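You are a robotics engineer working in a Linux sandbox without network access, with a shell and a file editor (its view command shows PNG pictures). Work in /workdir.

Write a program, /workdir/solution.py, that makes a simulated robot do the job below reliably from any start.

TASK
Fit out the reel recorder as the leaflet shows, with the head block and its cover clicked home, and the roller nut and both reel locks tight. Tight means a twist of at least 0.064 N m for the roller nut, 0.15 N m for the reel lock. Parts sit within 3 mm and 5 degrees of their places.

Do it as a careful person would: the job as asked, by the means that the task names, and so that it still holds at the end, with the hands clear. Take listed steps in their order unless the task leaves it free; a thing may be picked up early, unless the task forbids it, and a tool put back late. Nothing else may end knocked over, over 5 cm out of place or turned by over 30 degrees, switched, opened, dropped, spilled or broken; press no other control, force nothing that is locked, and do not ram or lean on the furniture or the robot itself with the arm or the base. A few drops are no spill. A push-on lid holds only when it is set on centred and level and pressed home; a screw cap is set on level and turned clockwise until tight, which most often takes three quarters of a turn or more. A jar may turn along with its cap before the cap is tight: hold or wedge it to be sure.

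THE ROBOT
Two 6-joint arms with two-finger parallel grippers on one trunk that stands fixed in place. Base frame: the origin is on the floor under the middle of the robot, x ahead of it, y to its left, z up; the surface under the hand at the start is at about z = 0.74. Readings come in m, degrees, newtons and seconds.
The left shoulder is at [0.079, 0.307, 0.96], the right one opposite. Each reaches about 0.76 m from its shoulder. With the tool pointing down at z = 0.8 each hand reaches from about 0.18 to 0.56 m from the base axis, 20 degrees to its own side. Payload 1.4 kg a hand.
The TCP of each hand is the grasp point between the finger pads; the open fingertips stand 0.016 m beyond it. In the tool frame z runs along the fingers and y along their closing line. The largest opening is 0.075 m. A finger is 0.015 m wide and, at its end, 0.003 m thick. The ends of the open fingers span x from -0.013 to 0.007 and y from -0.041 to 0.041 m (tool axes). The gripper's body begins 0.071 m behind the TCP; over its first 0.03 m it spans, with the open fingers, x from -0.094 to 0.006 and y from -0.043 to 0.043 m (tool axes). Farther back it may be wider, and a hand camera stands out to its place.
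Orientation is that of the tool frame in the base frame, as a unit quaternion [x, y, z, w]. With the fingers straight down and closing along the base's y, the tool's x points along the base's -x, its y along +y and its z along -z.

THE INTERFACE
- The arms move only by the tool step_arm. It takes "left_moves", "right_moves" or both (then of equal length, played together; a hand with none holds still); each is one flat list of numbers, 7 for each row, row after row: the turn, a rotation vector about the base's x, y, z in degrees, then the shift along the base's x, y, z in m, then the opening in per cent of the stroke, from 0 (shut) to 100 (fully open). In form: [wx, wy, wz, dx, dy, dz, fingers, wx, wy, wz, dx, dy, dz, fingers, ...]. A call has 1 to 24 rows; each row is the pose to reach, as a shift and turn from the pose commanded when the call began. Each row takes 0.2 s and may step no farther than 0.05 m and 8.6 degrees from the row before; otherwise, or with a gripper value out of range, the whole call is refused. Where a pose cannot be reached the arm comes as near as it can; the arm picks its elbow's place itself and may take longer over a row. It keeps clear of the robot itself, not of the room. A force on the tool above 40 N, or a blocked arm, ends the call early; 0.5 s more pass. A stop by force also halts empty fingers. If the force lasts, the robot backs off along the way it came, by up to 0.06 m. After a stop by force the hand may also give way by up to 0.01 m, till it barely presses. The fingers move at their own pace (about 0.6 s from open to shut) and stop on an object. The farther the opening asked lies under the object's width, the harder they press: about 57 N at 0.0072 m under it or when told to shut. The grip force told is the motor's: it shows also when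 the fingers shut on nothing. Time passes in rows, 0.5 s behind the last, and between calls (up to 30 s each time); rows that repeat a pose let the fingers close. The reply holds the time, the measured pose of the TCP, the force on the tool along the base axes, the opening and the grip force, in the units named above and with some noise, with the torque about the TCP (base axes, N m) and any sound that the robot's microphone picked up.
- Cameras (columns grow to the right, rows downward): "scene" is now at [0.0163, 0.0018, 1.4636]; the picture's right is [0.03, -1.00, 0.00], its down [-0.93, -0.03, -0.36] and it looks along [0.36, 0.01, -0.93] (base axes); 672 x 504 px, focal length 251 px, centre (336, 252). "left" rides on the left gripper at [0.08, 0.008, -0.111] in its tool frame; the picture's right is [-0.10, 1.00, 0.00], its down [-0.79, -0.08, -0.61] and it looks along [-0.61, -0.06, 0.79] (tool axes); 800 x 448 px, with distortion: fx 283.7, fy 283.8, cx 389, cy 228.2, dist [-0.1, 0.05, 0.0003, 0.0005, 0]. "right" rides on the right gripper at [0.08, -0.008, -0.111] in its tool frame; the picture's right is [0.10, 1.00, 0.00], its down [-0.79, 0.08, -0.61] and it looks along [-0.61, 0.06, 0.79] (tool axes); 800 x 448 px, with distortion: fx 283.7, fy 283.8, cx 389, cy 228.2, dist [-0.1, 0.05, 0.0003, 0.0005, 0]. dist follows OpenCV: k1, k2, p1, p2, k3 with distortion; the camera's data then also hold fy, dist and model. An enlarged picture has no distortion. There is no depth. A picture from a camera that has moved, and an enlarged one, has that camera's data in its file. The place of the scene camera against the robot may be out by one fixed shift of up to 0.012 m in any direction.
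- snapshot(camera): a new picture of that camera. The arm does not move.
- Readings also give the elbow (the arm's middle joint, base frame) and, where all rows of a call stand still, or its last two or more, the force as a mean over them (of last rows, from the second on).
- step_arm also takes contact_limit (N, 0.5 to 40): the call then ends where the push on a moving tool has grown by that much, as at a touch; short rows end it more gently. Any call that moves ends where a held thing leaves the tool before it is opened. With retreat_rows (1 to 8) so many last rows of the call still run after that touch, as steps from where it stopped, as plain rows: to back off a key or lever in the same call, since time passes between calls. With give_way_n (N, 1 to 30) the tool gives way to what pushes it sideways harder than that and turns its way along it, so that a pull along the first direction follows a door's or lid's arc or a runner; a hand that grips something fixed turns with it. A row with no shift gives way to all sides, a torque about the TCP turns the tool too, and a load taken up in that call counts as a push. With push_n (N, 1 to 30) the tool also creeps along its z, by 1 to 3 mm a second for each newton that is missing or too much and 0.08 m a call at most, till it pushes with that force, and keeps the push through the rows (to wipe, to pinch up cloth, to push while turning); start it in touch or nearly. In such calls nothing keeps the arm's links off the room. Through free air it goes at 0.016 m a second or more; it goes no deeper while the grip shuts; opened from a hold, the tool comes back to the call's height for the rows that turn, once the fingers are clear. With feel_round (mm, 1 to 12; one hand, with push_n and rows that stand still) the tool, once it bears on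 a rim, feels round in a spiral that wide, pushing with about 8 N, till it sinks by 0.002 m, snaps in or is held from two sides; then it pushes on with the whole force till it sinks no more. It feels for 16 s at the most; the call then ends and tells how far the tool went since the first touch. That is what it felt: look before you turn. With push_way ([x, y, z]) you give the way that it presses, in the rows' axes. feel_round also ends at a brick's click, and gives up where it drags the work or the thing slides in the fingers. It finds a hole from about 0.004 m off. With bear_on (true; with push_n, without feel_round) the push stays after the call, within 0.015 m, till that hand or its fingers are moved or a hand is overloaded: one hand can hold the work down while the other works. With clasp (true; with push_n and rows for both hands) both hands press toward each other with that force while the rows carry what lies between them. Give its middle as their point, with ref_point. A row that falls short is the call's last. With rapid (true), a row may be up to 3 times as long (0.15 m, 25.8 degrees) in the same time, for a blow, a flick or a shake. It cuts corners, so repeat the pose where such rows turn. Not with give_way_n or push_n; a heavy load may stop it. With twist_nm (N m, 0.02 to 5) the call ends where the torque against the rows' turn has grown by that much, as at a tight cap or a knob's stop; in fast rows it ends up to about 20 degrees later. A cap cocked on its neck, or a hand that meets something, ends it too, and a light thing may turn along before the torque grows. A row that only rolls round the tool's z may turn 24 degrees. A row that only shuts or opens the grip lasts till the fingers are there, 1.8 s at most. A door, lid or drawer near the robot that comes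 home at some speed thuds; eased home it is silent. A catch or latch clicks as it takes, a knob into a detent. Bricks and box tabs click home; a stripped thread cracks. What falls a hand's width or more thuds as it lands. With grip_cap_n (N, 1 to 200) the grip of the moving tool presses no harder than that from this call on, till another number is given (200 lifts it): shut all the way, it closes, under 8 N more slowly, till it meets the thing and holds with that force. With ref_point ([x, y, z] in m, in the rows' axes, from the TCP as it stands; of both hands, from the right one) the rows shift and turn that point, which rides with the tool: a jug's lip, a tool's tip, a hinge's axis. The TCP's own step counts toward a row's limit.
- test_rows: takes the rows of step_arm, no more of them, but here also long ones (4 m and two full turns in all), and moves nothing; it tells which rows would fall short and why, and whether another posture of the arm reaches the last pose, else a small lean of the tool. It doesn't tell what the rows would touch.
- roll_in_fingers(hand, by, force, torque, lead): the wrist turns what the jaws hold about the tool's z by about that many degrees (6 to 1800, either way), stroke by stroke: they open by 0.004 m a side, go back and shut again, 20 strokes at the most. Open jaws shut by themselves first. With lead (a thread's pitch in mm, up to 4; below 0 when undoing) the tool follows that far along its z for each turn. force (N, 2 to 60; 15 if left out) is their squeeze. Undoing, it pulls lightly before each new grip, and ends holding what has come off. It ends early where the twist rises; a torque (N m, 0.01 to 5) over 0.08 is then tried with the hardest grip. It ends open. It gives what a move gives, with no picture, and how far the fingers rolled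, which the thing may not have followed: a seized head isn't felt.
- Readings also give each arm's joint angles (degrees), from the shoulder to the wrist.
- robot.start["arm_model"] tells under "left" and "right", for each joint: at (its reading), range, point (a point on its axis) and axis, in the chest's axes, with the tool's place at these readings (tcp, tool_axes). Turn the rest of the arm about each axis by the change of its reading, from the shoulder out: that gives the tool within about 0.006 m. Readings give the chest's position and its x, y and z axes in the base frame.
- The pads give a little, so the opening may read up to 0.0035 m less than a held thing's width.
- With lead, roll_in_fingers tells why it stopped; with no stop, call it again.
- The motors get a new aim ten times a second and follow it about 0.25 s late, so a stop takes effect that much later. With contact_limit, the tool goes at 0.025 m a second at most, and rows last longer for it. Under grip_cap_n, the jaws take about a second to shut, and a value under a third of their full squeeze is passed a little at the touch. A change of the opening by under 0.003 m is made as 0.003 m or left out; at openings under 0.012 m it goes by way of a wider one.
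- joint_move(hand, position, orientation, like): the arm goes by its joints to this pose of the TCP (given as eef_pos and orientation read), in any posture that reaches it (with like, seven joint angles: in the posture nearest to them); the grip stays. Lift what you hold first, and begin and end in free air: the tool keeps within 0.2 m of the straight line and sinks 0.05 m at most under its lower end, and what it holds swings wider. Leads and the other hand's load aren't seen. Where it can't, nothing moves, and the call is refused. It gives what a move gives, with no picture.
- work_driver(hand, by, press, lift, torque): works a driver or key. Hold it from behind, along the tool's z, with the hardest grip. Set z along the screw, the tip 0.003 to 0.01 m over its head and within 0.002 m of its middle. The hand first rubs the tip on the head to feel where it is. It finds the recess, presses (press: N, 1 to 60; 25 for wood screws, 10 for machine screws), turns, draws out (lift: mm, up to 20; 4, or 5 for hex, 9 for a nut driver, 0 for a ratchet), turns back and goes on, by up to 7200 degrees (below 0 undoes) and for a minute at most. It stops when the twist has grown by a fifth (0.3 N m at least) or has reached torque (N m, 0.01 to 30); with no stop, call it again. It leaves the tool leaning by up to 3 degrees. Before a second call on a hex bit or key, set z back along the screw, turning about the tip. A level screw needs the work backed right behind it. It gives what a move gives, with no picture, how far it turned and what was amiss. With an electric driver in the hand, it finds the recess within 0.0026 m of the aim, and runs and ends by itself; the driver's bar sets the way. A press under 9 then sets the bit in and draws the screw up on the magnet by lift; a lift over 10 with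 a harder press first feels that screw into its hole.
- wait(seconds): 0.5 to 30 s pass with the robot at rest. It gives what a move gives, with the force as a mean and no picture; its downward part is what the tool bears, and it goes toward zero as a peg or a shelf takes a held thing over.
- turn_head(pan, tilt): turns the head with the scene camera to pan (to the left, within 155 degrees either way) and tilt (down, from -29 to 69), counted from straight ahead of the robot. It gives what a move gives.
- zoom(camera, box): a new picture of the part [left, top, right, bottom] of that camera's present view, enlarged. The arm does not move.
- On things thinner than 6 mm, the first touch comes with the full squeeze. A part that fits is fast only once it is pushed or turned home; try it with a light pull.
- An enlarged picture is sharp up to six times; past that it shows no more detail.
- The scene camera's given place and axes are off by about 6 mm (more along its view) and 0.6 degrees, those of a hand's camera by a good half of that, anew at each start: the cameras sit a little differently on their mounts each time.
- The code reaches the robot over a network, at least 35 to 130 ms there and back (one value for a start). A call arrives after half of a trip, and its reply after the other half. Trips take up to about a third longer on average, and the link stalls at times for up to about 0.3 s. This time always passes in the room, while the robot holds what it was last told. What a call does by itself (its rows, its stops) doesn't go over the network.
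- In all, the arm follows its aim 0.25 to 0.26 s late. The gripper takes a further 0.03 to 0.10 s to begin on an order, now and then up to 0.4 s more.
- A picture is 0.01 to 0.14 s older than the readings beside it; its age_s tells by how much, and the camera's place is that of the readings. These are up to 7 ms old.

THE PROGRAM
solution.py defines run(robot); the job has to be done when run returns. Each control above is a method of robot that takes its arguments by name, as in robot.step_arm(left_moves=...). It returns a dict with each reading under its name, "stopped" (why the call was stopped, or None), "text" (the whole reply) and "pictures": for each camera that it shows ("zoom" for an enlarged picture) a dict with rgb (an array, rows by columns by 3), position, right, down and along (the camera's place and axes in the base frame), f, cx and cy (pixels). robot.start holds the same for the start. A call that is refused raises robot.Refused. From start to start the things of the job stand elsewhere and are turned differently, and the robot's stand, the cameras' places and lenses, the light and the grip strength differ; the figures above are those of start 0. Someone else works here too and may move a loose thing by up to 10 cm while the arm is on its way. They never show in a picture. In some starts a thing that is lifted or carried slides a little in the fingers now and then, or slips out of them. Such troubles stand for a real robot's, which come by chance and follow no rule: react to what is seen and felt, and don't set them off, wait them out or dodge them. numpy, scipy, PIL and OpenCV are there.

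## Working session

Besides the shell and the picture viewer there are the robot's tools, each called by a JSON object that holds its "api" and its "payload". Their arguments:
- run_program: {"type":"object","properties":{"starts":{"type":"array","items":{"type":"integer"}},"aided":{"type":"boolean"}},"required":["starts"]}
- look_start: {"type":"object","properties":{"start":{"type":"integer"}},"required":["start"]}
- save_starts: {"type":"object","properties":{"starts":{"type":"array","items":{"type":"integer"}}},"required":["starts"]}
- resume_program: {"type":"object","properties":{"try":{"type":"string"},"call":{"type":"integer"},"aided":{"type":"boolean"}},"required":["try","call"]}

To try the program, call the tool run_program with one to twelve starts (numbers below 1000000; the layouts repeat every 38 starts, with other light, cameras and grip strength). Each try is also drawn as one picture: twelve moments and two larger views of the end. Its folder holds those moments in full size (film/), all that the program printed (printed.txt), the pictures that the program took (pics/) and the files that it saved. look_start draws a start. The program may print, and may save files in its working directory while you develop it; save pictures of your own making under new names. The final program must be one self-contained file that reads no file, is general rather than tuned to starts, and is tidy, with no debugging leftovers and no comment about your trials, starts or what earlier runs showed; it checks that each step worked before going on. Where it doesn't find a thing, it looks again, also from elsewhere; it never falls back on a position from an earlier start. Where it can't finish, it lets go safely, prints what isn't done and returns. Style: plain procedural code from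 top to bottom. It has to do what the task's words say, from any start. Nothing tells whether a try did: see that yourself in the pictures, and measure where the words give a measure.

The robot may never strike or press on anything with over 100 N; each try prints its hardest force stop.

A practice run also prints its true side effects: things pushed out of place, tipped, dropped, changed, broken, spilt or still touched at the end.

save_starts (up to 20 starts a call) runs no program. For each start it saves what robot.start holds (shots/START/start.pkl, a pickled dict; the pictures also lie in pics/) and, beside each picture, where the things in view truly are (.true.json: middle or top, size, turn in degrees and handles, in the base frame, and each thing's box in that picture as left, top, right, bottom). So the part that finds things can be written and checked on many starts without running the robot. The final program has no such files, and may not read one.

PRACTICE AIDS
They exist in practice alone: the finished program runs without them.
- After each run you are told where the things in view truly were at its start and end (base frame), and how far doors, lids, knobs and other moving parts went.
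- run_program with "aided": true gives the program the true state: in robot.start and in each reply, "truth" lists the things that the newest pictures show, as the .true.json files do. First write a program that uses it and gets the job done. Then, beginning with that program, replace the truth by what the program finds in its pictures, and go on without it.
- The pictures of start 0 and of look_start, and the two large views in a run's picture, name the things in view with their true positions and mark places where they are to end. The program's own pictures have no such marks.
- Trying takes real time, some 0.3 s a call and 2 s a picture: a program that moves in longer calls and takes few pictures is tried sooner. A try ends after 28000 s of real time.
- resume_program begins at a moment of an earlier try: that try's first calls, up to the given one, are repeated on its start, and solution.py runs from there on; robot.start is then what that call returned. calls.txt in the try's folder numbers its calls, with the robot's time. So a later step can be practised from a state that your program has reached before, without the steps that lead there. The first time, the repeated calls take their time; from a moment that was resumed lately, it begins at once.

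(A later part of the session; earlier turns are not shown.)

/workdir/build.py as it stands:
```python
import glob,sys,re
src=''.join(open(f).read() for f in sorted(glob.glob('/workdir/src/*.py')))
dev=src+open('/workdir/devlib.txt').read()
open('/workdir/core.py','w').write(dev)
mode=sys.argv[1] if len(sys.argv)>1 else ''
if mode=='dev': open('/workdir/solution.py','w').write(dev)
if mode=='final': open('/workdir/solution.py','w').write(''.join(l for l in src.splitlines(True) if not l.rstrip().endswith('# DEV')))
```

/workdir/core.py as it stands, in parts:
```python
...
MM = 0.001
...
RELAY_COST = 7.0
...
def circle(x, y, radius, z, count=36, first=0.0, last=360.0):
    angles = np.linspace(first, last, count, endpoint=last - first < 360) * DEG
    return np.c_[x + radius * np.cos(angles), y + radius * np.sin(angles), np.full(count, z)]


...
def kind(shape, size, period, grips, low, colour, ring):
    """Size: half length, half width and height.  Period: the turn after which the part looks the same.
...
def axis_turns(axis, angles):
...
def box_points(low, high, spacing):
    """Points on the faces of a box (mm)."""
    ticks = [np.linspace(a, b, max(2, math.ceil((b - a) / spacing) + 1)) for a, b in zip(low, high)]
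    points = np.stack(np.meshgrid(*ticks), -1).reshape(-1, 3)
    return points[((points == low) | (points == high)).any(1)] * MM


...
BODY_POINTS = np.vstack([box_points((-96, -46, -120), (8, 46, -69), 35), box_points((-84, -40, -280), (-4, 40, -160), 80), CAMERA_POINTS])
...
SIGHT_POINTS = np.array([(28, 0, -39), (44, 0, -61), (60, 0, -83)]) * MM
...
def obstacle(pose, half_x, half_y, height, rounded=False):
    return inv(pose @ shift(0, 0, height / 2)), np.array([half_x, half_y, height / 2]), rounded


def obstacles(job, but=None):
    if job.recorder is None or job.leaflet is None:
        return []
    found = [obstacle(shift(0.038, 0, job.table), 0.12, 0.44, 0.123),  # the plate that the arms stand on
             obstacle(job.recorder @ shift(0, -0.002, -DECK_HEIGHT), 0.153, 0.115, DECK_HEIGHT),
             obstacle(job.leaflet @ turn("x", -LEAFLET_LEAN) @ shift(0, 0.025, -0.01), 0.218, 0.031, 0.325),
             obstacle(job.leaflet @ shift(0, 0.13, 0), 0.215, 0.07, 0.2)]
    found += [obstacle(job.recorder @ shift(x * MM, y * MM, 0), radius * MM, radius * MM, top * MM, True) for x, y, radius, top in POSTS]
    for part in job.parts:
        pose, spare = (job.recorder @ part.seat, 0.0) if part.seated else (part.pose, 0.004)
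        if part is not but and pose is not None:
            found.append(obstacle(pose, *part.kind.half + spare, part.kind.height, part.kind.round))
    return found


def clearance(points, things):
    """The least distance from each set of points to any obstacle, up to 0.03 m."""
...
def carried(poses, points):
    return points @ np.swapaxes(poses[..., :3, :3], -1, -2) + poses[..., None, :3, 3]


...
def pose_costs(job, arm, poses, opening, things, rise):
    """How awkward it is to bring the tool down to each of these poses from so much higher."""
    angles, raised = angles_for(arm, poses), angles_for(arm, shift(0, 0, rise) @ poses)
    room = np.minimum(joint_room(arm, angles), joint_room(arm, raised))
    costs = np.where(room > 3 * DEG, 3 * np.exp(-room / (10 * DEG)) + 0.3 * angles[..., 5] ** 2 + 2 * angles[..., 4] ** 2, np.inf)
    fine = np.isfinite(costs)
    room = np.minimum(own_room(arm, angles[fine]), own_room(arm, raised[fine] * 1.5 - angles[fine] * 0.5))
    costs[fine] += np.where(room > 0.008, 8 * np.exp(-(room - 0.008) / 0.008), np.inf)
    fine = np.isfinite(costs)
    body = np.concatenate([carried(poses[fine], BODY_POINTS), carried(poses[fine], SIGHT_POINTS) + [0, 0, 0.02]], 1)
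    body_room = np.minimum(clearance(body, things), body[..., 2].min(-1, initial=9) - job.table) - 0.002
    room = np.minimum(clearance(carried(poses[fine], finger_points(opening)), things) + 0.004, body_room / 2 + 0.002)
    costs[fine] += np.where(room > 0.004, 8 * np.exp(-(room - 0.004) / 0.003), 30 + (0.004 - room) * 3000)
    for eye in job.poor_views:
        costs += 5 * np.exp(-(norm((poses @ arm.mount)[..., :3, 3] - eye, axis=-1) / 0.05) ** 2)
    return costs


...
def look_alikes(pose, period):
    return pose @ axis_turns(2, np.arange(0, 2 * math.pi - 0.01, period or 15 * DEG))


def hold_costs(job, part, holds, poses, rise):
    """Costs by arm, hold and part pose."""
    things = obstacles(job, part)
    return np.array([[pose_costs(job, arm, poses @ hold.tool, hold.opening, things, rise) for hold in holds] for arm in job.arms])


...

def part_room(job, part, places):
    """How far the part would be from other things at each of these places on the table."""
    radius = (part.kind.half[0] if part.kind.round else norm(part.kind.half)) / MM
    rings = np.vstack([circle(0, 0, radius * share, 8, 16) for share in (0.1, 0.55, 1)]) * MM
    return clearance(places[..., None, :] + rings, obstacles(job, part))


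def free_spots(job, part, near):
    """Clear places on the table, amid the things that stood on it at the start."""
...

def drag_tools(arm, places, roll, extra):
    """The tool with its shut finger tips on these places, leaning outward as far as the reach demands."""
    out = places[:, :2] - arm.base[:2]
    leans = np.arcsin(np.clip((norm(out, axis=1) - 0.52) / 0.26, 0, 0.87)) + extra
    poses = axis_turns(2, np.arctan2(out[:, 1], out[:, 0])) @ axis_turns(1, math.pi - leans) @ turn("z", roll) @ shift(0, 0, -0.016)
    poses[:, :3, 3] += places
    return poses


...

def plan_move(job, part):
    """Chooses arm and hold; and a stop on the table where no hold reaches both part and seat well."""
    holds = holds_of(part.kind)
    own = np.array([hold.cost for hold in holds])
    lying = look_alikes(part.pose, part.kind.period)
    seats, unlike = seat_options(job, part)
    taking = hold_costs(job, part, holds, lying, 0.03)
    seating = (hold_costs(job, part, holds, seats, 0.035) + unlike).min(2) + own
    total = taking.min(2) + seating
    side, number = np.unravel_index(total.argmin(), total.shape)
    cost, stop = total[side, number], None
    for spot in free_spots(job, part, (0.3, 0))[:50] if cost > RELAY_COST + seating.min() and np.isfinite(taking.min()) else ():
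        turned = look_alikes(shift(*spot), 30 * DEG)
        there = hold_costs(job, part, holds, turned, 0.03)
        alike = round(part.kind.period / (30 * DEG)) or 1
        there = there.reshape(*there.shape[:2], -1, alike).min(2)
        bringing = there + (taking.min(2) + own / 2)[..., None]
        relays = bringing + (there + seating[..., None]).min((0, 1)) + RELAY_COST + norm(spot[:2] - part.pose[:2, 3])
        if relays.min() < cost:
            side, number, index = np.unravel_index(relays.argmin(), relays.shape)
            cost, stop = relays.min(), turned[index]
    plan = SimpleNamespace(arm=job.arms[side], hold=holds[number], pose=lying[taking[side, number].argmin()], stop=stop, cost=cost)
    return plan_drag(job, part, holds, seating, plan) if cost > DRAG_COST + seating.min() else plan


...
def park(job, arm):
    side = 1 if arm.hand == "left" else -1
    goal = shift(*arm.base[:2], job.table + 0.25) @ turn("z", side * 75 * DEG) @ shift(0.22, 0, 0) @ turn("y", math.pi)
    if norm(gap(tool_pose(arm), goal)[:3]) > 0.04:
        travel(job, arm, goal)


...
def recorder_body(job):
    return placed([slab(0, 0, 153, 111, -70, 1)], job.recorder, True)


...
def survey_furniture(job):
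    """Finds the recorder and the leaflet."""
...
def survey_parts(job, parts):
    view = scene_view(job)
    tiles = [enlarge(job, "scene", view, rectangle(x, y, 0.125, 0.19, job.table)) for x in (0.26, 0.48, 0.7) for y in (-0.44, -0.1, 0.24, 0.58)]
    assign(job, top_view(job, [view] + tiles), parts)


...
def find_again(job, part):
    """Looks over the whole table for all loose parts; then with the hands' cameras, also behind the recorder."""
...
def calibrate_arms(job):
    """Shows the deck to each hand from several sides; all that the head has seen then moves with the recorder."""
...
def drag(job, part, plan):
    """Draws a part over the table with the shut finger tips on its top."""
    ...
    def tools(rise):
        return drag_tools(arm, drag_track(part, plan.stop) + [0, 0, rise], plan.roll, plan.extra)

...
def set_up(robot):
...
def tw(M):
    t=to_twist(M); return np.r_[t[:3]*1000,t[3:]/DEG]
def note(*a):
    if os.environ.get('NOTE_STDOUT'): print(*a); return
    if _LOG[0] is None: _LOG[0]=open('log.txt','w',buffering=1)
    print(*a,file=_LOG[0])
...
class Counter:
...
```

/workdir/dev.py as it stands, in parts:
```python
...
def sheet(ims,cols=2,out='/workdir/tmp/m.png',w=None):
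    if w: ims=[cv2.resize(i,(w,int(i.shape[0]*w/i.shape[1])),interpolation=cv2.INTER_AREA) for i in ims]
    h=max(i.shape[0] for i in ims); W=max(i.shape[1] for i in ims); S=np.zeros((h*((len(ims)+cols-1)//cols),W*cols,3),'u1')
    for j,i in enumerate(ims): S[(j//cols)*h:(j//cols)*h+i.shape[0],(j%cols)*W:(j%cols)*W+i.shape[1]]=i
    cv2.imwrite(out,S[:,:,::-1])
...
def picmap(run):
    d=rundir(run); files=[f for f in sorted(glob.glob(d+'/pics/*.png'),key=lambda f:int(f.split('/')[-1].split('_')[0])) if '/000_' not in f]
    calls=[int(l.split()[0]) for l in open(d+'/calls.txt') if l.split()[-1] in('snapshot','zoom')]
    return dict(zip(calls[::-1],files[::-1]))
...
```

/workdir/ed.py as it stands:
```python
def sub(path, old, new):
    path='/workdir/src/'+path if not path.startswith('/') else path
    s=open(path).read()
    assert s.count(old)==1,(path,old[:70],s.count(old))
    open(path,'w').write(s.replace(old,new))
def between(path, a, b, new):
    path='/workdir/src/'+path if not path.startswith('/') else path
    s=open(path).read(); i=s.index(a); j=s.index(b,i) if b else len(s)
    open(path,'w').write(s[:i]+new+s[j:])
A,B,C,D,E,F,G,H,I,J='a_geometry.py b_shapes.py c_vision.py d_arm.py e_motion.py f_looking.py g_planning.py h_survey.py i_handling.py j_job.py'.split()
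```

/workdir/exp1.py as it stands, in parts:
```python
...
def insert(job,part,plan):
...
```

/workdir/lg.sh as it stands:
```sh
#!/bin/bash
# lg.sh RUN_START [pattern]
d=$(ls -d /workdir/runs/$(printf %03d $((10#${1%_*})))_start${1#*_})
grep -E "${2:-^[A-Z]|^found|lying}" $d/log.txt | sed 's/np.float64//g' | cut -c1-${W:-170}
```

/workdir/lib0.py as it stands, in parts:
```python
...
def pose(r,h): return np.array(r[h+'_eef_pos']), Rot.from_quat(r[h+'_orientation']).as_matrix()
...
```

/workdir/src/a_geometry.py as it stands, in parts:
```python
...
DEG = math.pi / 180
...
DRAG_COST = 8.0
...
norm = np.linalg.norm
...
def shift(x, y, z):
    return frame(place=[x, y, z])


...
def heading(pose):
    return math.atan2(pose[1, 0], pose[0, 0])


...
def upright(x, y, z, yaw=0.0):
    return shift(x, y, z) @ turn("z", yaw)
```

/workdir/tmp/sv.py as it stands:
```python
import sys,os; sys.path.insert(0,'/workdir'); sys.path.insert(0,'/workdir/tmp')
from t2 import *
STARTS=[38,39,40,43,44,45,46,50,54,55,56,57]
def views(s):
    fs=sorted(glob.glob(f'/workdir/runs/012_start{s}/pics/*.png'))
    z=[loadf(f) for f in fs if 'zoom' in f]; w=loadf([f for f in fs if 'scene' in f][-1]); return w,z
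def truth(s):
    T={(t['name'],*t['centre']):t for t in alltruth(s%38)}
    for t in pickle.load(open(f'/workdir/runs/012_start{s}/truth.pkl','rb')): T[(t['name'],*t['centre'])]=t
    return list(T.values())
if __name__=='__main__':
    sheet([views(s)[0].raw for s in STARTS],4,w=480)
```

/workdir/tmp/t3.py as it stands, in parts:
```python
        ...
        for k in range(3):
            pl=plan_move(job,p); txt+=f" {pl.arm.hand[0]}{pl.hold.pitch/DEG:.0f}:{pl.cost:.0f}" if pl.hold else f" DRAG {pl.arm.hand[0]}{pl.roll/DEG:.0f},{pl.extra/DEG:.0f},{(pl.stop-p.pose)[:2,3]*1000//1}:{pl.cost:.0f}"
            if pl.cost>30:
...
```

View /workdir/tmp/m.png

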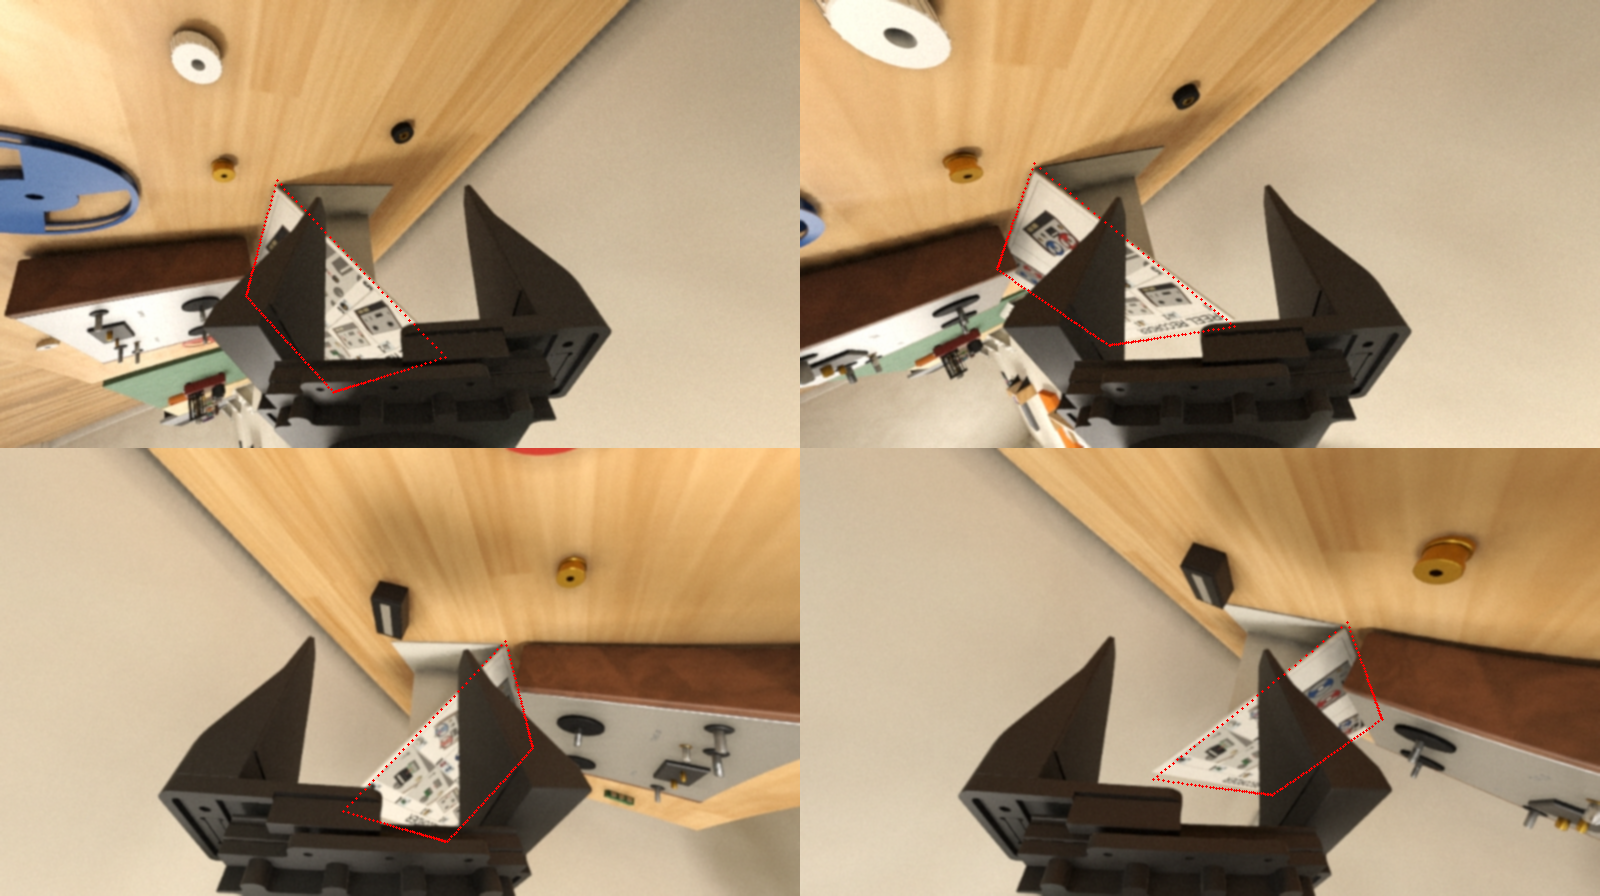

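```bash
cd /workdir && python3 - <<'EOF'
from ed import *
sub(G,'''shift(0, 0.025, -0.01), 0.218, 0.031, 0.325),
             obstacle(job.leaflet @ shift(0, 0.13, 0), 0.215, 0.07, 0.2)]''','''shift(0, 0.014, -0.01), 0.216, 0.02, 0.325),
             obstacle(job.leaflet @ shift(0, 0.1, 0), 0.214, 0.1, 0.01)]''')
between(G,'def drag_tools(','def plan_move(','''def drag_tools(arm, places, style):
    """The tool with its shut finger tips on these places, leaning outward as far as the reach demands.

    The style is a further lean outward, a lean to the side and the roll.
    """
    out, style = places[..., :2] - arm.base[:2], np.asarray(style)
    leans = np.arcsin(np.clip((norm(out, axis=-1) - 0.52) / 0.26, 0, 0.87)) + style[..., 0]
    poses = (axis_turns(2, np.arctan2(out[..., 1], out[..., 0])) @ axis_turns(1, math.pi - leans)
             @ axis_turns(0, style[..., 1]) @ axis_turns(2, style[..., 2]) @ shift(0, 0, -0.016))
    poses[..., :3, 3] += places
    return poses


def drag_track(part, stop):
    """Where the finger tips go, on the rear of the part's top, to drag it to a stop."""
    run = np.r_[stop[:2, 3] - part.pose[:2, 3], 0]
    behind = -np.clip(part.kind.half.min() - 0.005, 0, 0.012) * run / norm(run)
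    return part.pose[:3, 3] + behind + [0, 0, part.kind.height] + np.linspace(0, 1, int(norm(run) / 0.02) + 2)[:, None] * run


def plan_drag(job, part, holds, seating, best):
    """The best way to drag a part to where it can be taken, if there is one that beats the best plan so far."""
    things, start = obstacles(job, part), part.pose[:3, 3]
    spots = free_spots(job, part, start[:2])
    spots = spots[np.abs(norm(spots - start, axis=1) - 0.17) < 0.13]
    spots = spots[part_room(job, part, np.linspace(start, spots, 16)[3:]).min(0, initial=1) > 0.006]
    stops = np.array([upright(*spot, heading(part.pose)) for spot in spots]).reshape(-1, 4, 4)
    later = np.array([(hold_costs(job, part, holds, look_alikes(stop, part.kind.period), 0.03).min(2) + seating).min() for stop in stops])
    costs = DRAG_COST + 10 * norm(spots - start, axis=1) + np.minimum(later, 3 * DRAG_COST + 40 * norm(spots[:, :2] - [0.3, 0], axis=1))
    styles = np.array(list(itertools.product((-14, -7, 0, 4, 8, 14), (-14, -7, 0, 7, 14), range(-105, 106, 15)))) * DEG
    for arm in job.arms:
        first = pose_costs(job, arm, drag_tools(arm, start + [0, 0, part.kind.height], styles), 0.0, things, 0.015) + 2 * norm(styles[:, :2], axis=1)
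        chosen = styles[np.argsort(first)[:40]]
        for index in np.argsort(costs)[:25]:
            tools = drag_tools(arm, drag_track(part, stops[index])[:, None], chosen)
            totals = costs[index] + pose_costs(job, arm, tools, 0.0, things, 0.015).max(0) / 2 + 2 * norm(chosen[:, :2], axis=1)
            if totals.min() < best.cost:
                best = SimpleNamespace(arm=arm, hold=None, style=chosen[totals.argmin()], stop=stops[index], cost=totals.min())
    return best


''')
sub(G,'''    body = np.concatenate([carried(poses[fine], BODY_POINTS), carried(poses[fine], SIGHT_POINTS) + [0, 0, 0.02]], 1)
''','''    body = np.concatenate([carried(poses[fine], BODY_POINTS), carried(poses[fine], SIGHT_POINTS) + [0, 0, 0.025]], 1)
''')
sub(I,'plan.roll, plan.extra)','plan.style)')
sub('/workdir/tmp/t3.py','{pl.roll/DEG:.0f},{pl.extra/DEG:.0f},','{(pl.style/DEG).round()}')
EOF
python3 build.py; cd tmp && time python3 t3.py 0 3 5 9 12 17 18
```

```text
0 [637.   2.] gui l0:2|gui r18:4|blo l0:2|cov r0:2|pin l18:4|nut r12:3|red r12:3|blu DRAG l[ 8.  0. 60.][-78. -16.]:13> l0:4|loc l0:2|loc r30:6 12.0
3 [600. -43.] gui l24:5|gui r0:1|blo l0:1|cov r6:3|pin l0:1|nut r18:4|red r0:3|blu l0:3|loc r12:5|loc DRAG r[ 14. -14.  60.][-141.   -2.]:13> r0:2 7.0
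5 [714.  76.] gui l18:3|gui r30:5|blo l30:12> l0:2|cov DRAG r[  8.   0. -60.][-149.   71.]:48(r0.691 a-75)> DRAG r[ 8.  0. 60.][34. 70.]:47(r0.558 a-84)> DRAG r[ 4.  0. 90.][-35. -36.]:46(r0.613 a-90)>|pin l12:3|nut r6:2|red r0:12> l18:4|blu l18:4|loc l24:6|loc r24:5 24.4
9 [618. 111.] gui l0:1|gui r24:4|blo l18:11> l0:1|cov r6:2|pin l0:2|nut DRAG r[ 4. -7. 90.][ 107. -144.]:15> r0:2|red r30:6|blu l12:3|loc l24:5|loc r12:3 16.4
12 [646. 191.] gui r24:5|gui l6:2|blo l0:1|cov r6:2|pin l0:2|nut r42:11|red r30:7|blu l12:3|loc l18:6|loc l18:5 7.1
17 [620. 157.] gui l0:3|gui l-6:4|blo l0:1|cov DRAG r[  8.   0. -60.][-75. -42.]:16> r24:6|pin l6:2|nut r30:5|red l0:2|blu l0:2|loc r36:7|loc l42:8 2.5
18 [646.   8.] gui l12:3|gui r0:2|blo l12:3|cov DRAG r[  8. -14.  90.][-242.  -19.]:15> r6:3|pin DRAG l[ 0. 14. 90.][-175.   -8.]:16> l24:4|nut r12:2|red r30:6|blu r36:7|loc l30:6|loc r18:4 4.5
real	1m14.391s
user	1m14.503s
sys	0m0.068s
```

```bash
cd /workdir && python3 - <<'EOF'
from ed import *
between(G,'def part_room(','def drag_tools(','''def part_room(job, part, places, turned=False):
    """How far the part, as it lies or else turned any way, would be from other things at each of these places on the table."""
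    half = part.kind.half / MM
    points = np.vstack([circle(0, 0, share * (half[0] if part.kind.round else norm(half)), 8, 16) for share in (0.1, 0.55, 1)]) * MM
    if not turned and not part.kind.round:
        points = box_points((*-half, 8), (*half, 9), 15) @ part.pose[:3, :3].T
    return clearance(places[..., None, :] + points, obstacles(job, part))


def free_spots(job, part, spacing, turned):
    """Clear places on the table, amid the things that stood on it at the start."""
    ticks = np.arange(-0.6, 0.61, spacing)
    spots = np.stack(np.meshgrid(ticks, ticks, [0.0]), -1).reshape(-1, 3) + [*job.recorder[:2, 3], job.table]
    spots = spots[(spots[:, :2] @ job.ground[:, :2].T + job.ground[:, 2]).max(1) < 0.02]
    return spots[part_room(job, part, spots, turned) > 0.014]


''')
sub(G,'''    spots = free_spots(job, part, start[:2])
''','''    spots = free_spots(job, part, 0.025, False)
''')
sub(G,'''    costs = DRAG_COST + 10 * norm(spots - start, axis=1) + np.minimum(later, 3 * DRAG_COST + 40 * norm(spots[:, :2] - [0.3, 0], axis=1))
''','''    far = np.min([norm((spots - arm.base)[:, :2], axis=1) for arm in job.arms], 0)
    costs = DRAG_COST + 10 * norm(spots - start, axis=1) + np.minimum(later, 2 * DRAG_COST + 100 * np.abs(far - 0.38))
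''')
sub(G,'''    for spot in free_spots(job, part, (0.3, 0))[:50] if cost > RELAY_COST + seating.min() and np.isfinite(taking.min()) else ():
''','''    spots = free_spots(job, part, 0.04, True) if cost > RELAY_COST + seating.min() and np.isfinite(taking.min()) else []
    for spot in sorted(spots, key=lambda spot: norm(spot[:2] - [0.33, 0]))[:50]:
''')
EOF
python3 build.py; cd tmp && time python3 t3.py 0 3 5 9 12 17 18; cd ..; cat > exp3.py <<'EOF'
import sys; sys.path.insert(0,'/workdir')
from core import *
def run(robot):
    robot=Counter(robot)
    job=set_up(robot)
    survey_furniture(job); calibrate_arms(job)
    survey_parts(job, job.parts)
    corners = [part.pose[:2, 3] for part in job.parts if part.pose is not None]
    job.ground = ConvexHull(np.vstack(corners + [recorder_body(job)[0].points[:, :2]])).equations
    for part in job.parts:
        for k in range(3):
            if part.pose is None:
                note('LOST',part.name)
                if not find_again(job,part): break
            if part.name=='guide roller': break
            plan=plan_move(job,part)
            note('PLAN',part.name,plan.arm.hand,plan.hold and round(plan.hold.pitch/DEG),round(plan.cost,1),plan.stop is not None and tw(plan.stop)[[0,1,5]],tw(part.pose)[[0,1,5]],plan.hold is None and plan.style/DEG,'call',job.robot.n)
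            if plan.hold is not None: break
            drag(job,part,plan)
    for arm in job.arms: park(job,arm)
EOF
cp exp3.py solution.py
```

```text
0 [637.   2.] gui l0:2|gui r18:4|blo l0:2|cov r0:2|pin l18:4|nut r12:3|red r12:3|blu DRAG l[ 8.  0. 60.][-88. -11.]:14> l0:4|loc l0:2|loc r30:6 15.6
3 [600. -43.] gui l24:5|gui r0:1|blo l0:1|cov r6:3|pin l0:1|nut r18:4|red r0:3|blu l0:3|loc r12:5|loc DRAG r[ 14. -14.  60.][-126.    8.]:13> r0:2 9.5
5 [714.  76.] gui l18:3|gui r30:5|blo l30:12> l0:1|cov DRAG r[  8.   0. -60.][-159.  -29.]:16> r24:6|pin l12:3|nut r6:2|red r0:11> l12:3|blu l18:4|loc l24:6|loc r24:5 30.2
9 [618. 111.] gui l0:1|gui r24:4|blo l18:11> l0:1|cov r6:2|pin l0:2|nut DRAG r[ 4. -7. 90.][ 107. -144.]:15> r0:2|red r30:6|blu l12:3|loc l24:5|loc r12:3 21.7
12 [646. 191.] gui r24:5|gui l6:2|blo l0:1|cov r6:2|pin l0:2|nut r42:11|red r30:7|blu l12:3|loc l18:6|loc l18:5 8.9
17 [620. 157.] gui l0:3|gui l-6:4|blo l0:1|cov DRAG r[  8.   0. -60.][-95. -32.]:16> r24:6|pin l6:2|nut r30:5|red l0:2|blu l0:2|loc r36:7|loc l42:8 4.2
18 [646.   8.] gui l12:3|gui r0:2|blo l12:3|cov DRAG r[  8. -14.  90.][-222.    6.]:15> r6:3|pin DRAG l[ 0. 14. 90.][-150.  -13.]:16> l24:5|nut r12:2|red r30:6|blu r36:7|loc l30:6|loc r18:4 7.2
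real	1m37.774s
user	1m37.832s
sys	0m0.080s
```

{"api": "run_program", "payload": {"starts": [56,55,43,47,38,41]}}

```text
start 56: the program ran to its end; ended at 228 s after 132 calls; force stops 0; side effects: none; picture: runs/018_start56/film.png
truly, at the start (base frame, m): reel recorder middle [0.506, -0.059, 0.79], turned -90.0 degrees; guide roller middle [0.579, 0.249, 0.748], turned 175.0 degrees; guide roller middle [0.564, -0.321, 0.748], turned -1.0 degrees; rubber pinch roller middle [0.781, 0.329, 0.746], turned -164.0 degrees; red tape reel middle [0.56, -0.485, 0.746], turned 46.0 degrees; empty blue reel middle [0.438, 0.21, 0.746], turned -45.0 degrees; head block middle [0.451, 0.445, 0.749], turned -19.0 degrees; head cover middle [0.778, -0.29, 0.756], turned -116.0 degrees; roller nut middle [0.334, -0.212, 0.747], turned 155.0 degrees; reel lock middle [0.556, 0.373, 0.749], turned 114.0 degrees; reel lock middle [0.426, -0.349, 0.749], turned 55.0 degrees
truly, at the end (base frame, m): reel recorder middle [0.506, -0.059, 0.79], turned -90.0 degrees; guide roller middle [0.579, 0.249, 0.748], turned 175.0 degrees; guide roller middle [0.564, -0.321, 0.748], turned -1.0 degrees; rubber pinch roller middle [0.761, 0.329, 0.754], turned -92.0 degrees; red tape reel middle [0.56, -0.485, 0.746], turned 46.0 degrees; empty blue reel middle [0.438, 0.21, 0.746], turned -45.0 degrees; head block middle [0.451, 0.445, 0.749], turned -19.0 degrees; head cover middle [0.612, -0.352, 0.756], turned -123.0 degrees; roller nut middle [0.334, -0.212, 0.747], turned 155.0 degrees; reel lock middle [0.556, 0.373, 0.749], turned 114.0 degrees; reel lock middle [0.426, -0.349, 0.749], turned 55.0 degrees

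start 55: the program ran to its end; ended at 119 s after 67 calls; force stops 0; side effects: none; picture: runs/018_start55/film.png
truly, at the start (base frame, m): reel recorder middle [0.417, 0.192, 0.79], turned -3.0 degrees; guide roller middle [0.35, 0.346, 0.748], turned -98.0 degrees; guide roller middle [0.534, -0.182, 0.748], turned 29.0 degrees; rubber pinch roller middle [0.492, 0.503, 0.746], turned 97.0 degrees; red tape reel middle [0.3, -0.057, 0.746], turned 175.0 degrees; empty blue reel middle [0.447, 0.405, 0.746], turned -88.0 degrees; head block middle [0.307, 0.589, 0.749], turned -7.0 degrees; head cover middle [0.662, -0.227, 0.756], turned 115.0 degrees; roller nut middle [0.497, -0.301, 0.747], turned -178.0 degrees; reel lock middle [0.678, 0.478, 0.749], turned 149.0 degrees; reel lock middle [0.508, -0.12, 0.749], turned -128.0 degrees; recorder leaflet middle [0.713, 0.155, 0.873], turned -93.0 degrees
truly, at the end (base frame, m): reel recorder middle [0.417, 0.192, 0.79], turned -3.0 degrees; guide roller middle [0.35, 0.346, 0.748], turned -98.0 degrees; guide roller middle [0.534, -0.182, 0.748], turned 29.0 degrees; rubber pinch roller middle [0.492, 0.503, 0.746], turned 97.0 degrees; red tape reel middle [0.3, -0.057, 0.746], turned 175.0 degrees; empty blue reel middle [0.447, 0.405, 0.746], turned -88.0 degrees; head block middle [0.307, 0.589, 0.749], turned -7.0 degrees; head cover middle [0.594, -0.253, 0.756], turned 106.0 degrees; roller nut middle [0.497, -0.301, 0.747], turned -178.0 degrees; reel lock middle [0.678, 0.478, 0.749], turned 149.0 degrees; reel lock middle [0.508, -0.12, 0.749], turned -128.0 degrees

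start 43: the program ran to its end; ended at 202 s after 108 calls; force stops 0; side effects: none; picture: runs/018_start43/film.png
truly, at the start (base frame, m): reel recorder middle [0.463, 0.099, 0.79], turned -93.0 degrees; guide roller middle [0.575, 0.458, 0.748], turned 18.0 degrees; guide roller middle [0.648, -0.31, 0.748], turned 60.0 degrees; rubber pinch roller middle [0.436, 0.651, 0.746], turned 0.0 degrees; red tape reel middle [0.45, -0.168, 0.746], turned -48.0 degrees; empty blue reel middle [0.508, 0.358, 0.746], turned -86.0 degrees; head block middle [0.658, 0.372, 0.749], turned 94.0 degrees; head cover middle [0.747, -0.222, 0.756], turned -69.0 degrees; roller nut middle [0.398, -0.353, 0.747], turned 48.0 degrees; reel lock middle [0.639, 0.298, 0.749], turned -71.0 degrees; reel lock middle [0.552, -0.322, 0.749], turned -133.0 degrees
truly, at the end (base frame, m): reel recorder middle [0.463, 0.099, 0.79], turned -93.0 degrees; guide roller middle [0.575, 0.458, 0.748], turned 18.0 degrees; guide roller middle [0.648, -0.31, 0.748], turned 60.0 degrees; rubber pinch roller middle [0.436, 0.651, 0.746], turned 0.0 degrees; red tape reel middle [0.45, -0.168, 0.746], turned -48.0 degrees; empty blue reel middle [0.508, 0.358, 0.746], turned -86.0 degrees; head block middle [0.658, 0.372, 0.749], turned 94.0 degrees; head cover middle [0.72, -0.229, 0.76], turned -75.0 degrees; roller nut middle [0.398, -0.353, 0.747], turned 48.0 degrees; reel lock middle [0.639, 0.298, 0.749], turned -71.0 degrees; reel lock middle [0.552, -0.322, 0.749], turned -133.0 degrees

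start 47: the program ran to its end; ended at 249 s after 137 calls; force stops 0; side effects: none; picture: runs/018_start47/film.png
truly, at the start (base frame, m): reel recorder middle [0.401, 0.053, 0.79], turned -85.0 degrees; guide roller middle [0.28, 0.368, 0.748], turned -151.0 degrees; guide roller middle [0.628, -0.288, 0.748], turned -172.0 degrees; rubber pinch roller middle [0.442, 0.519, 0.746], turned -115.0 degrees; red tape reel middle [0.358, -0.353, 0.746], turned 74.0 degrees; empty blue reel middle [0.449, 0.31, 0.746], turned -88.0 degrees; head block middle [0.587, 0.371, 0.749], turned 142.0 degrees; head cover middle [0.416, -0.206, 0.756], turned 39.0 degrees; roller nut middle [0.219, -0.053, 0.747], turned 101.0 degrees; reel lock middle [0.602, 0.481, 0.749], turned 165.0 degrees; reel lock middle [0.502, -0.26, 0.749], turned -103.0 degrees
truly, at the end (base frame, m): reel recorder middle [0.401, 0.053, 0.79], turned -85.0 degrees; guide roller middle [0.28, 0.368, 0.748], turned -151.0 degrees; guide roller middle [0.628, -0.288, 0.748], turned -172.0 degrees; rubber pinch roller middle [0.442, 0.519, 0.746], turned -115.0 degrees; red tape reel middle [0.358, -0.353, 0.746], turned 74.0 degrees; empty blue reel middle [0.449, 0.31, 0.746], turned -88.0 degrees; head block middle [0.587, 0.371, 0.749], turned 142.0 degrees; head cover middle [0.416, -0.206, 0.756], turned 39.0 degrees; roller nut middle [0.222, -0.058, 0.747], turned 99.0 degrees; reel lock middle [0.602, 0.481, 0.749], turned 165.0 degrees; reel lock middle [0.502, -0.26, 0.749], turned -103.0 degrees

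start 38: the program ran to its end; ended at 116 s after 64 calls; force stops 0; side effects: none; picture: runs/018_start38/film.png
truly, at the start (base frame, m): reel recorder middle [0.416, 0.049, 0.79], turned -8.0 degrees; guide roller middle [0.553, 0.243, 0.748], turned -3.0 degrees; guide roller middle [0.387, -0.423, 0.748], turned -52.0 degrees; rubber pinch roller middle [0.453, 0.251, 0.746], turned 64.0 degrees; red tape reel middle [0.393, -0.19, 0.746], turned -130.0 degrees; empty blue reel middle [0.629, 0.41, 0.746], turned -160.0 degrees; head block middle [0.484, 0.422, 0.749], turned 107.0 degrees; head cover middle [0.451, -0.344, 0.756], turned -54.0 degrees; roller nut middle [0.473, -0.45, 0.747], turned 74.0 degrees; reel lock middle [0.315, 0.295, 0.749], turned 107.0 degrees; reel lock middle [0.534, -0.177, 0.749], turned -104.0 degrees
truly, at the end (base frame, m): reel recorder middle [0.416, 0.049, 0.79], turned -8.0 degrees; guide roller middle [0.553, 0.243, 0.748], turned -3.0 degrees; guide roller middle [0.387, -0.423, 0.748], turned -52.0 degrees; rubber pinch roller middle [0.453, 0.251, 0.746], turned 64.0 degrees; red tape reel middle [0.393, -0.19, 0.746], turned -130.0 degrees; empty blue reel middle [0.601, 0.353, 0.746], turned -166.0 degrees; head block middle [0.484, 0.422, 0.749], turned 107.0 degrees; head cover middle [0.451, -0.344, 0.756], turned -54.0 degrees; roller nut middle [0.473, -0.45, 0.747], turned 74.0 degrees; reel lock middle [0.315, 0.295, 0.749], turned 107.0 degrees; reel lock middle [0.534, -0.177, 0.749], turned -104.0 degrees

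start 41: the program ran to its end; ended at 125 s after 79 calls; force stops 0; side effects: none; picture: runs/018_start41/film.png
truly, at the start (base frame, m): reel recorder middle [0.383, -0.022, 0.79], turned -176.0 degrees; guide roller middle [0.633, 0.395, 0.748], turned 122.0 degrees; guide roller middle [0.412, -0.391, 0.748], turned -28.0 degrees; rubber pinch roller middle [0.473, 0.449, 0.746], turned 102.0 degrees; red tape reel middle [0.329, -0.258, 0.746], turned -98.0 degrees; empty blue reel middle [0.28, 0.259, 0.746], turned 11.0 degrees; head block middle [0.433, 0.372, 0.749], turned 158.0 degrees; head cover middle [0.468, -0.536, 0.756], turned 60.0 degrees; roller nut middle [0.593, -0.452, 0.747], turned 34.0 degrees; reel lock middle [0.336, 0.151, 0.749], turned 93.0 degrees; reel lock middle [0.659, -0.305, 0.749], turned 80.0 degrees
truly, at the end (base frame, m): reel recorder middle [0.383, -0.022, 0.79], turned -176.0 degrees; guide roller middle [0.633, 0.395, 0.748], turned 122.0 degrees; guide roller middle [0.412, -0.391, 0.748], turned -28.0 degrees; rubber pinch roller middle [0.473, 0.449, 0.746], turned 102.0 degrees; red tape reel middle [0.329, -0.258, 0.746], turned -98.0 degrees; empty blue reel middle [0.28, 0.259, 0.746], turned 11.0 degrees; head block middle [0.433, 0.372, 0.749], turned 158.0 degrees; head cover middle [0.468, -0.536, 0.756], turned 60.0 degrees; roller nut middle [0.593, -0.452, 0.747], turned 34.0 degrees; reel lock middle [0.336, 0.151, 0.749], turned 93.0 degrees; reel lock middle [0.62, -0.304, 0.749], turned 82.0 degrees
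```

```bash
cd /workdir && for s in 56 55 43 47 38 41; do echo == $s; W=200 ./lg.sh 18_$s 'PLAN|LOST|lying' | grep -E -A3 'False +call|None|LOST' | grep -vE 'PLAN.* False call'; done
```

```text
== 56
PLAN head cover right None 18.3 [ 598.55 -355.26   64.55] [ 771.38 -285.67   64.55] [  8. -14.  90.] call 43
  lying head cover [(0.98)] 272 match 1.0 [ 7.33 -1.64  2.82  1.58 -0.51  0.01] z 0.7428
  lying head cover [(0.86)] 289 match 0.92 [ 0.17  0.07  0.62  1.24 -0.32  0.02] z 0.7434
  lying head cover [(1.0)] 230 match 0.92 [11.99 -6.27  1.61  0.6   0.13 -7.17] z 0.7416
PLAN pinch roller left None 15.3 [623.55 319.74  -0.  ] [771.53 334.38  -0.  ] [ 0. 14. 90.] call 65
  lying pinch roller [(0.98)] 150 match 0.78 [ 4.5  -3.93  3.38 -0.33 -0.73  0.  ] z 0.7434
  lying pinch roller [(0.99)] 254 match 0.84 [-0.13  0.16 -0.03 -0.58 -0.69 -0.  ] z 0.7434
  lying pinch roller [(0.03)] 133 match 0.0 [27.11 19.44  0.    0.   -0.   -0.  ] z 0.74
LOST pinch roller
PLAN pinch roller left None 15.0 [623.55 319.74   0.  ] [759.5  338.61   0.  ] [ 4. 14. 90.] call 103
  lying pinch roller [(0.32)] 143 match 0.42 [  1.81 -16.63  -0.34   0.04  -0.13  -0.  ] z 0.7397
LOST pinch roller
PLAN pinch roller left None 15.1 [623.55 319.74  -0.  ] [759.38 338.21  -0.  ] [  8.   7. -60.] call 124
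  lying pinch roller [(0.35)] 138 match 0.52 [ 5.41 -2.17  0.49  0.08 -0.04 -0.  ] z 0.7405
== 55
PLAN head cover right None 14.9 [ 573.8  -273.3   113.15] [ 653.51 -255.16  113.15] [  8.   0. -60.] call 45
  lying head cover [(0.95)] 248 match 0.83 [12.84 -5.07 -0.2   1.38  0.27 -0.34] z 0.7398
  lying head cover [(0.86)] 360 match 0.82 [ 1.87 -0.43 -0.49  1.82  0.57 -0.17] z 0.7393
  lying head cover [(0.96)] 193 match 0.87 [ -0.11 -12.14   1.9    1.25   0.56  -9.68] z 0.7419
== 43
PLAN head cover right None 16.7 [ 571.79 -229.19  110.7 ] [ 759.89 -231.13  110.7 ] [ 8.  0. 60.] call 44
  lying head cover [(0.95)] 220 match 0.47 [ 5.05  0.79  2.09  1.14 -0.01 -0.14] z 0.7421
  lying head cover [(0.89)] 378 match 0.52 [-0.13  0.88  0.3   0.8  -0.57  0.94] z 0.7424
  lying head cover [(0.01)] 164 match 0.0 [-29.51 -14.97  -0.04  -0.     0.     2.99] z 0.74
LOST head cover
PLAN head cover right None 16.8 [ 571.79 -229.19  105.65] [ 736.27 -236.5   105.65] [  8.   0. -60.] call 79
  lying head cover [(0.44)] 229 match 0.35 [ 7.19 -0.81 -2.06  0.4   0.26 -1.7 ] z 0.7379
LOST head cover
PLAN head cover right None 16.8 [ 571.79 -229.19  105.65] [ 736.26 -236.46  105.65] [ 8.  0. 60.] call 100
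  lying head cover [(0.42)] 212 match 0.5 [ 0.16 -2.63 -2.14  0.62 -0.9  -0.67] z 0.7379
== 47
PLAN roller nut right None 13.8 [ 300.97 -176.57   -0.  ] [217.03 -55.48  -0.  ] [ 4. -7. 90.] call 45
  lying roller nut [(0.85)] 159 match 0.91 [-2.23  1.82  2.36  0.26 -0.37 -0.  ] z 0.7424
  lying roller nut [(0.93)] 220 match 0.7 [-0.94 -0.2   0.93  0.72 -0.84 -0.  ] z 0.7433
  lying roller nut [(0.17)] 24 match 0.0 [ 14.96 -23.3    0.08  -0.     0.    -0.  ] z 0.7401
LOST roller nut
PLAN roller nut right None 13.7 [ 300.97 -176.57   -0.  ] [219.5  -60.16  -0.  ] [ 4. -7. 90.] call 80
  lying roller nut [(0.81)] 158 match 0.91 [-2.2   1.4   2.4   0.1  -0.28 -0.  ] z 0.7424
  lying roller nut [(0.94)] 217 match 0.42 [-1.15  0.25  0.93  0.73 -0.53  0.  ] z 0.7433
  lying roller nut [(0.01)] 70 match 0.01 [  0.6  -26.27  -0.05  -0.     0.     0.  ] z 0.7399
LOST roller nut
PLAN roller nut right None 13.7 [ 300.97 -176.57   -0.  ] [220.18 -60.24  -0.  ] [ 4. -7. 90.] call 115
  lying roller nut [(0.87)] 158 match 0.88 [-2.37  1.48  2.39  0.03 -0.27 -0.  ] z 0.7424
  lying roller nut [(0.98)] 218 match 0.55 [-0.99 -0.27  0.47  0.02 -0.37 -0.  ] z 0.7429
  lying roller nut [(0.12)] 17 match 0.0 [ 20.57 -24.6    0.     0.    -0.    -0.  ] z 0.74
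== 38
PLAN blue reel left None 14.7 [590.58 353.36  18.03] [626.09 418.92  18.03] [  8.   0. -60.] call 44
  lying blue reel [(0.93)] 328 match 0.96 [-2.05  1.07  0.95  0.04 -0.73 -0.22] z 0.741
  lying blue reel [(0.94)] 334 match 0.82 [-0.06  2.9  -0.31  0.16 -0.71  0.72] z 0.7406
  lying blue reel [(0.93)] 299 match 0.94 [ 7.7   6.07  1.78 -0.12 -0.65 -6.09] z 0.7418
== 41
PLAN reel lock right None 11.5 [ 508.7  -320.57    0.  ] [ 656.88 -304.89    0.  ] [ 14. -14.  60.] call 44
  lying reel lock [(0.95)] 209 match 0.71 [-0.28 -1.91  0.17 -0.34 -0.18 -0.  ] z 0.7402
  lying reel lock [(0.86)] 313 match 0.49 [-0.67 -2.8  -0.25 -0.54  0.18 -0.  ] z 0.7399
  lying reel lock [(0.03)] 167 match 0.0 [-0.14 -1.24  0.04  0.   -0.   -0.  ] z 0.74
LOST reel lock
```

```bash
cd /workdir && W=150 ./lg.sh 18_56 '^\[(7|8)[0-9] |pic.*call (7|8)' | head -24; python3 - <<'EOF'
from dev import *
ims=[]
for run,a,b in (('18_56',50,66),('18_56',72,90),('18_43',50,66),('18_47',50,68),('18_41',50,68)):
    m=picmap(run); cs=[c for c in sorted(m) if a<=c<=b and 'zoom' not in m[c] and 'scene' not in m[c]][-3:]
    for c in cs:
        im=cv2.imread(m[c])[:,:,::-1][40:330,200:600].copy(); cv2.putText(im,run+' '+str(c),(5,25),0,0.7,(255,0,255),2); ims.append(im)
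sheet(ims,3)
EOF
```

```text
  pic 2 (call 7) snapshot {'camera': 'left'}
  pic 31 (call 71) snapshot {'camera': 'left'}
  pic 32 (call 72) zoom {'camera': 'left', 'box': [130, 79, 491, 281]}
[73 t138 l send6] p [769.49 337.34 777.56] lag [-0.54  1.91 -1.88 -0.76  0.01 -0.56] F [-15.5, -0.8, 4.7] op 0.3  
  pic 33 (call 75) snapshot {'camera': 'left'}
  pic 34 (call 76) zoom {'camera': 'left', 'box': [229, 134, 468, 268]}
[77 t141 l send5] p [769.51 336.53 769.59] lag [-0.48  2.15 -2.28 -0.38  0.54 -0.28] F [-15.0, 0.9, 3.9] op 0.3  
[78 t143 l send5] p [771.81 336.55 772.9 ] lag [-0.09 -0.14 -0.03 -0.77  0.82  0.57] F [4.3, -0.1, -0.2] op 0.3  
[79 t145 l send7] p [773.18 336.38 767.37] lag [-0.44  2.81 -0.98  1.85 -0.61 -0.87] F [-10.5, 1.0, 6.0] op 0.0  
  pic 35 (call 80) snapshot {'camera': 'left'}
[81 t149 l send17] p [707.44 332.25 760.9 ] lag [-0.48 -1.03 -0.39  2.6  -0.5  -0.08] F [8.6, 1.1, -2.0] op 0.0  
[82 t153 l send17] p [629.16 326.8  761.97] lag [-0.53 -0.87 -1.58  2.8  -0.49 -0.16] F [1.0, 1.1, -1.9] op 0.0  
  pic 36 (call 83) snapshot {'camera': 'left'}
[84 t155 l send5] p [629.87 328.37 763.47] lag [-0.2  -0.05  0.43 -0.42 -0.14 -0.1 ] F [7.5, 0.8, -0.3] op 0.3  
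[85 t157 l send9] p [630.33 327.91 814.19] lag [ 0.06 -1.07 -2.06  1.48  0.04 -0.02] F [2.3, 0.1, -2.3] op 0.3  
  pic 37 (call 87) snapshot {'camera': 'left'}
  pic 38 (call 88) zoom {'camera': 'left', 'box': [159, 44, 545, 260]}
[89 t162 l send14] p [353.16 575.56 946.99] lag [ 0.33 -1.94  1.78  0.18 -0.66 -1.76] F [6.8, 5.3, 1.5] op 0.3  
```

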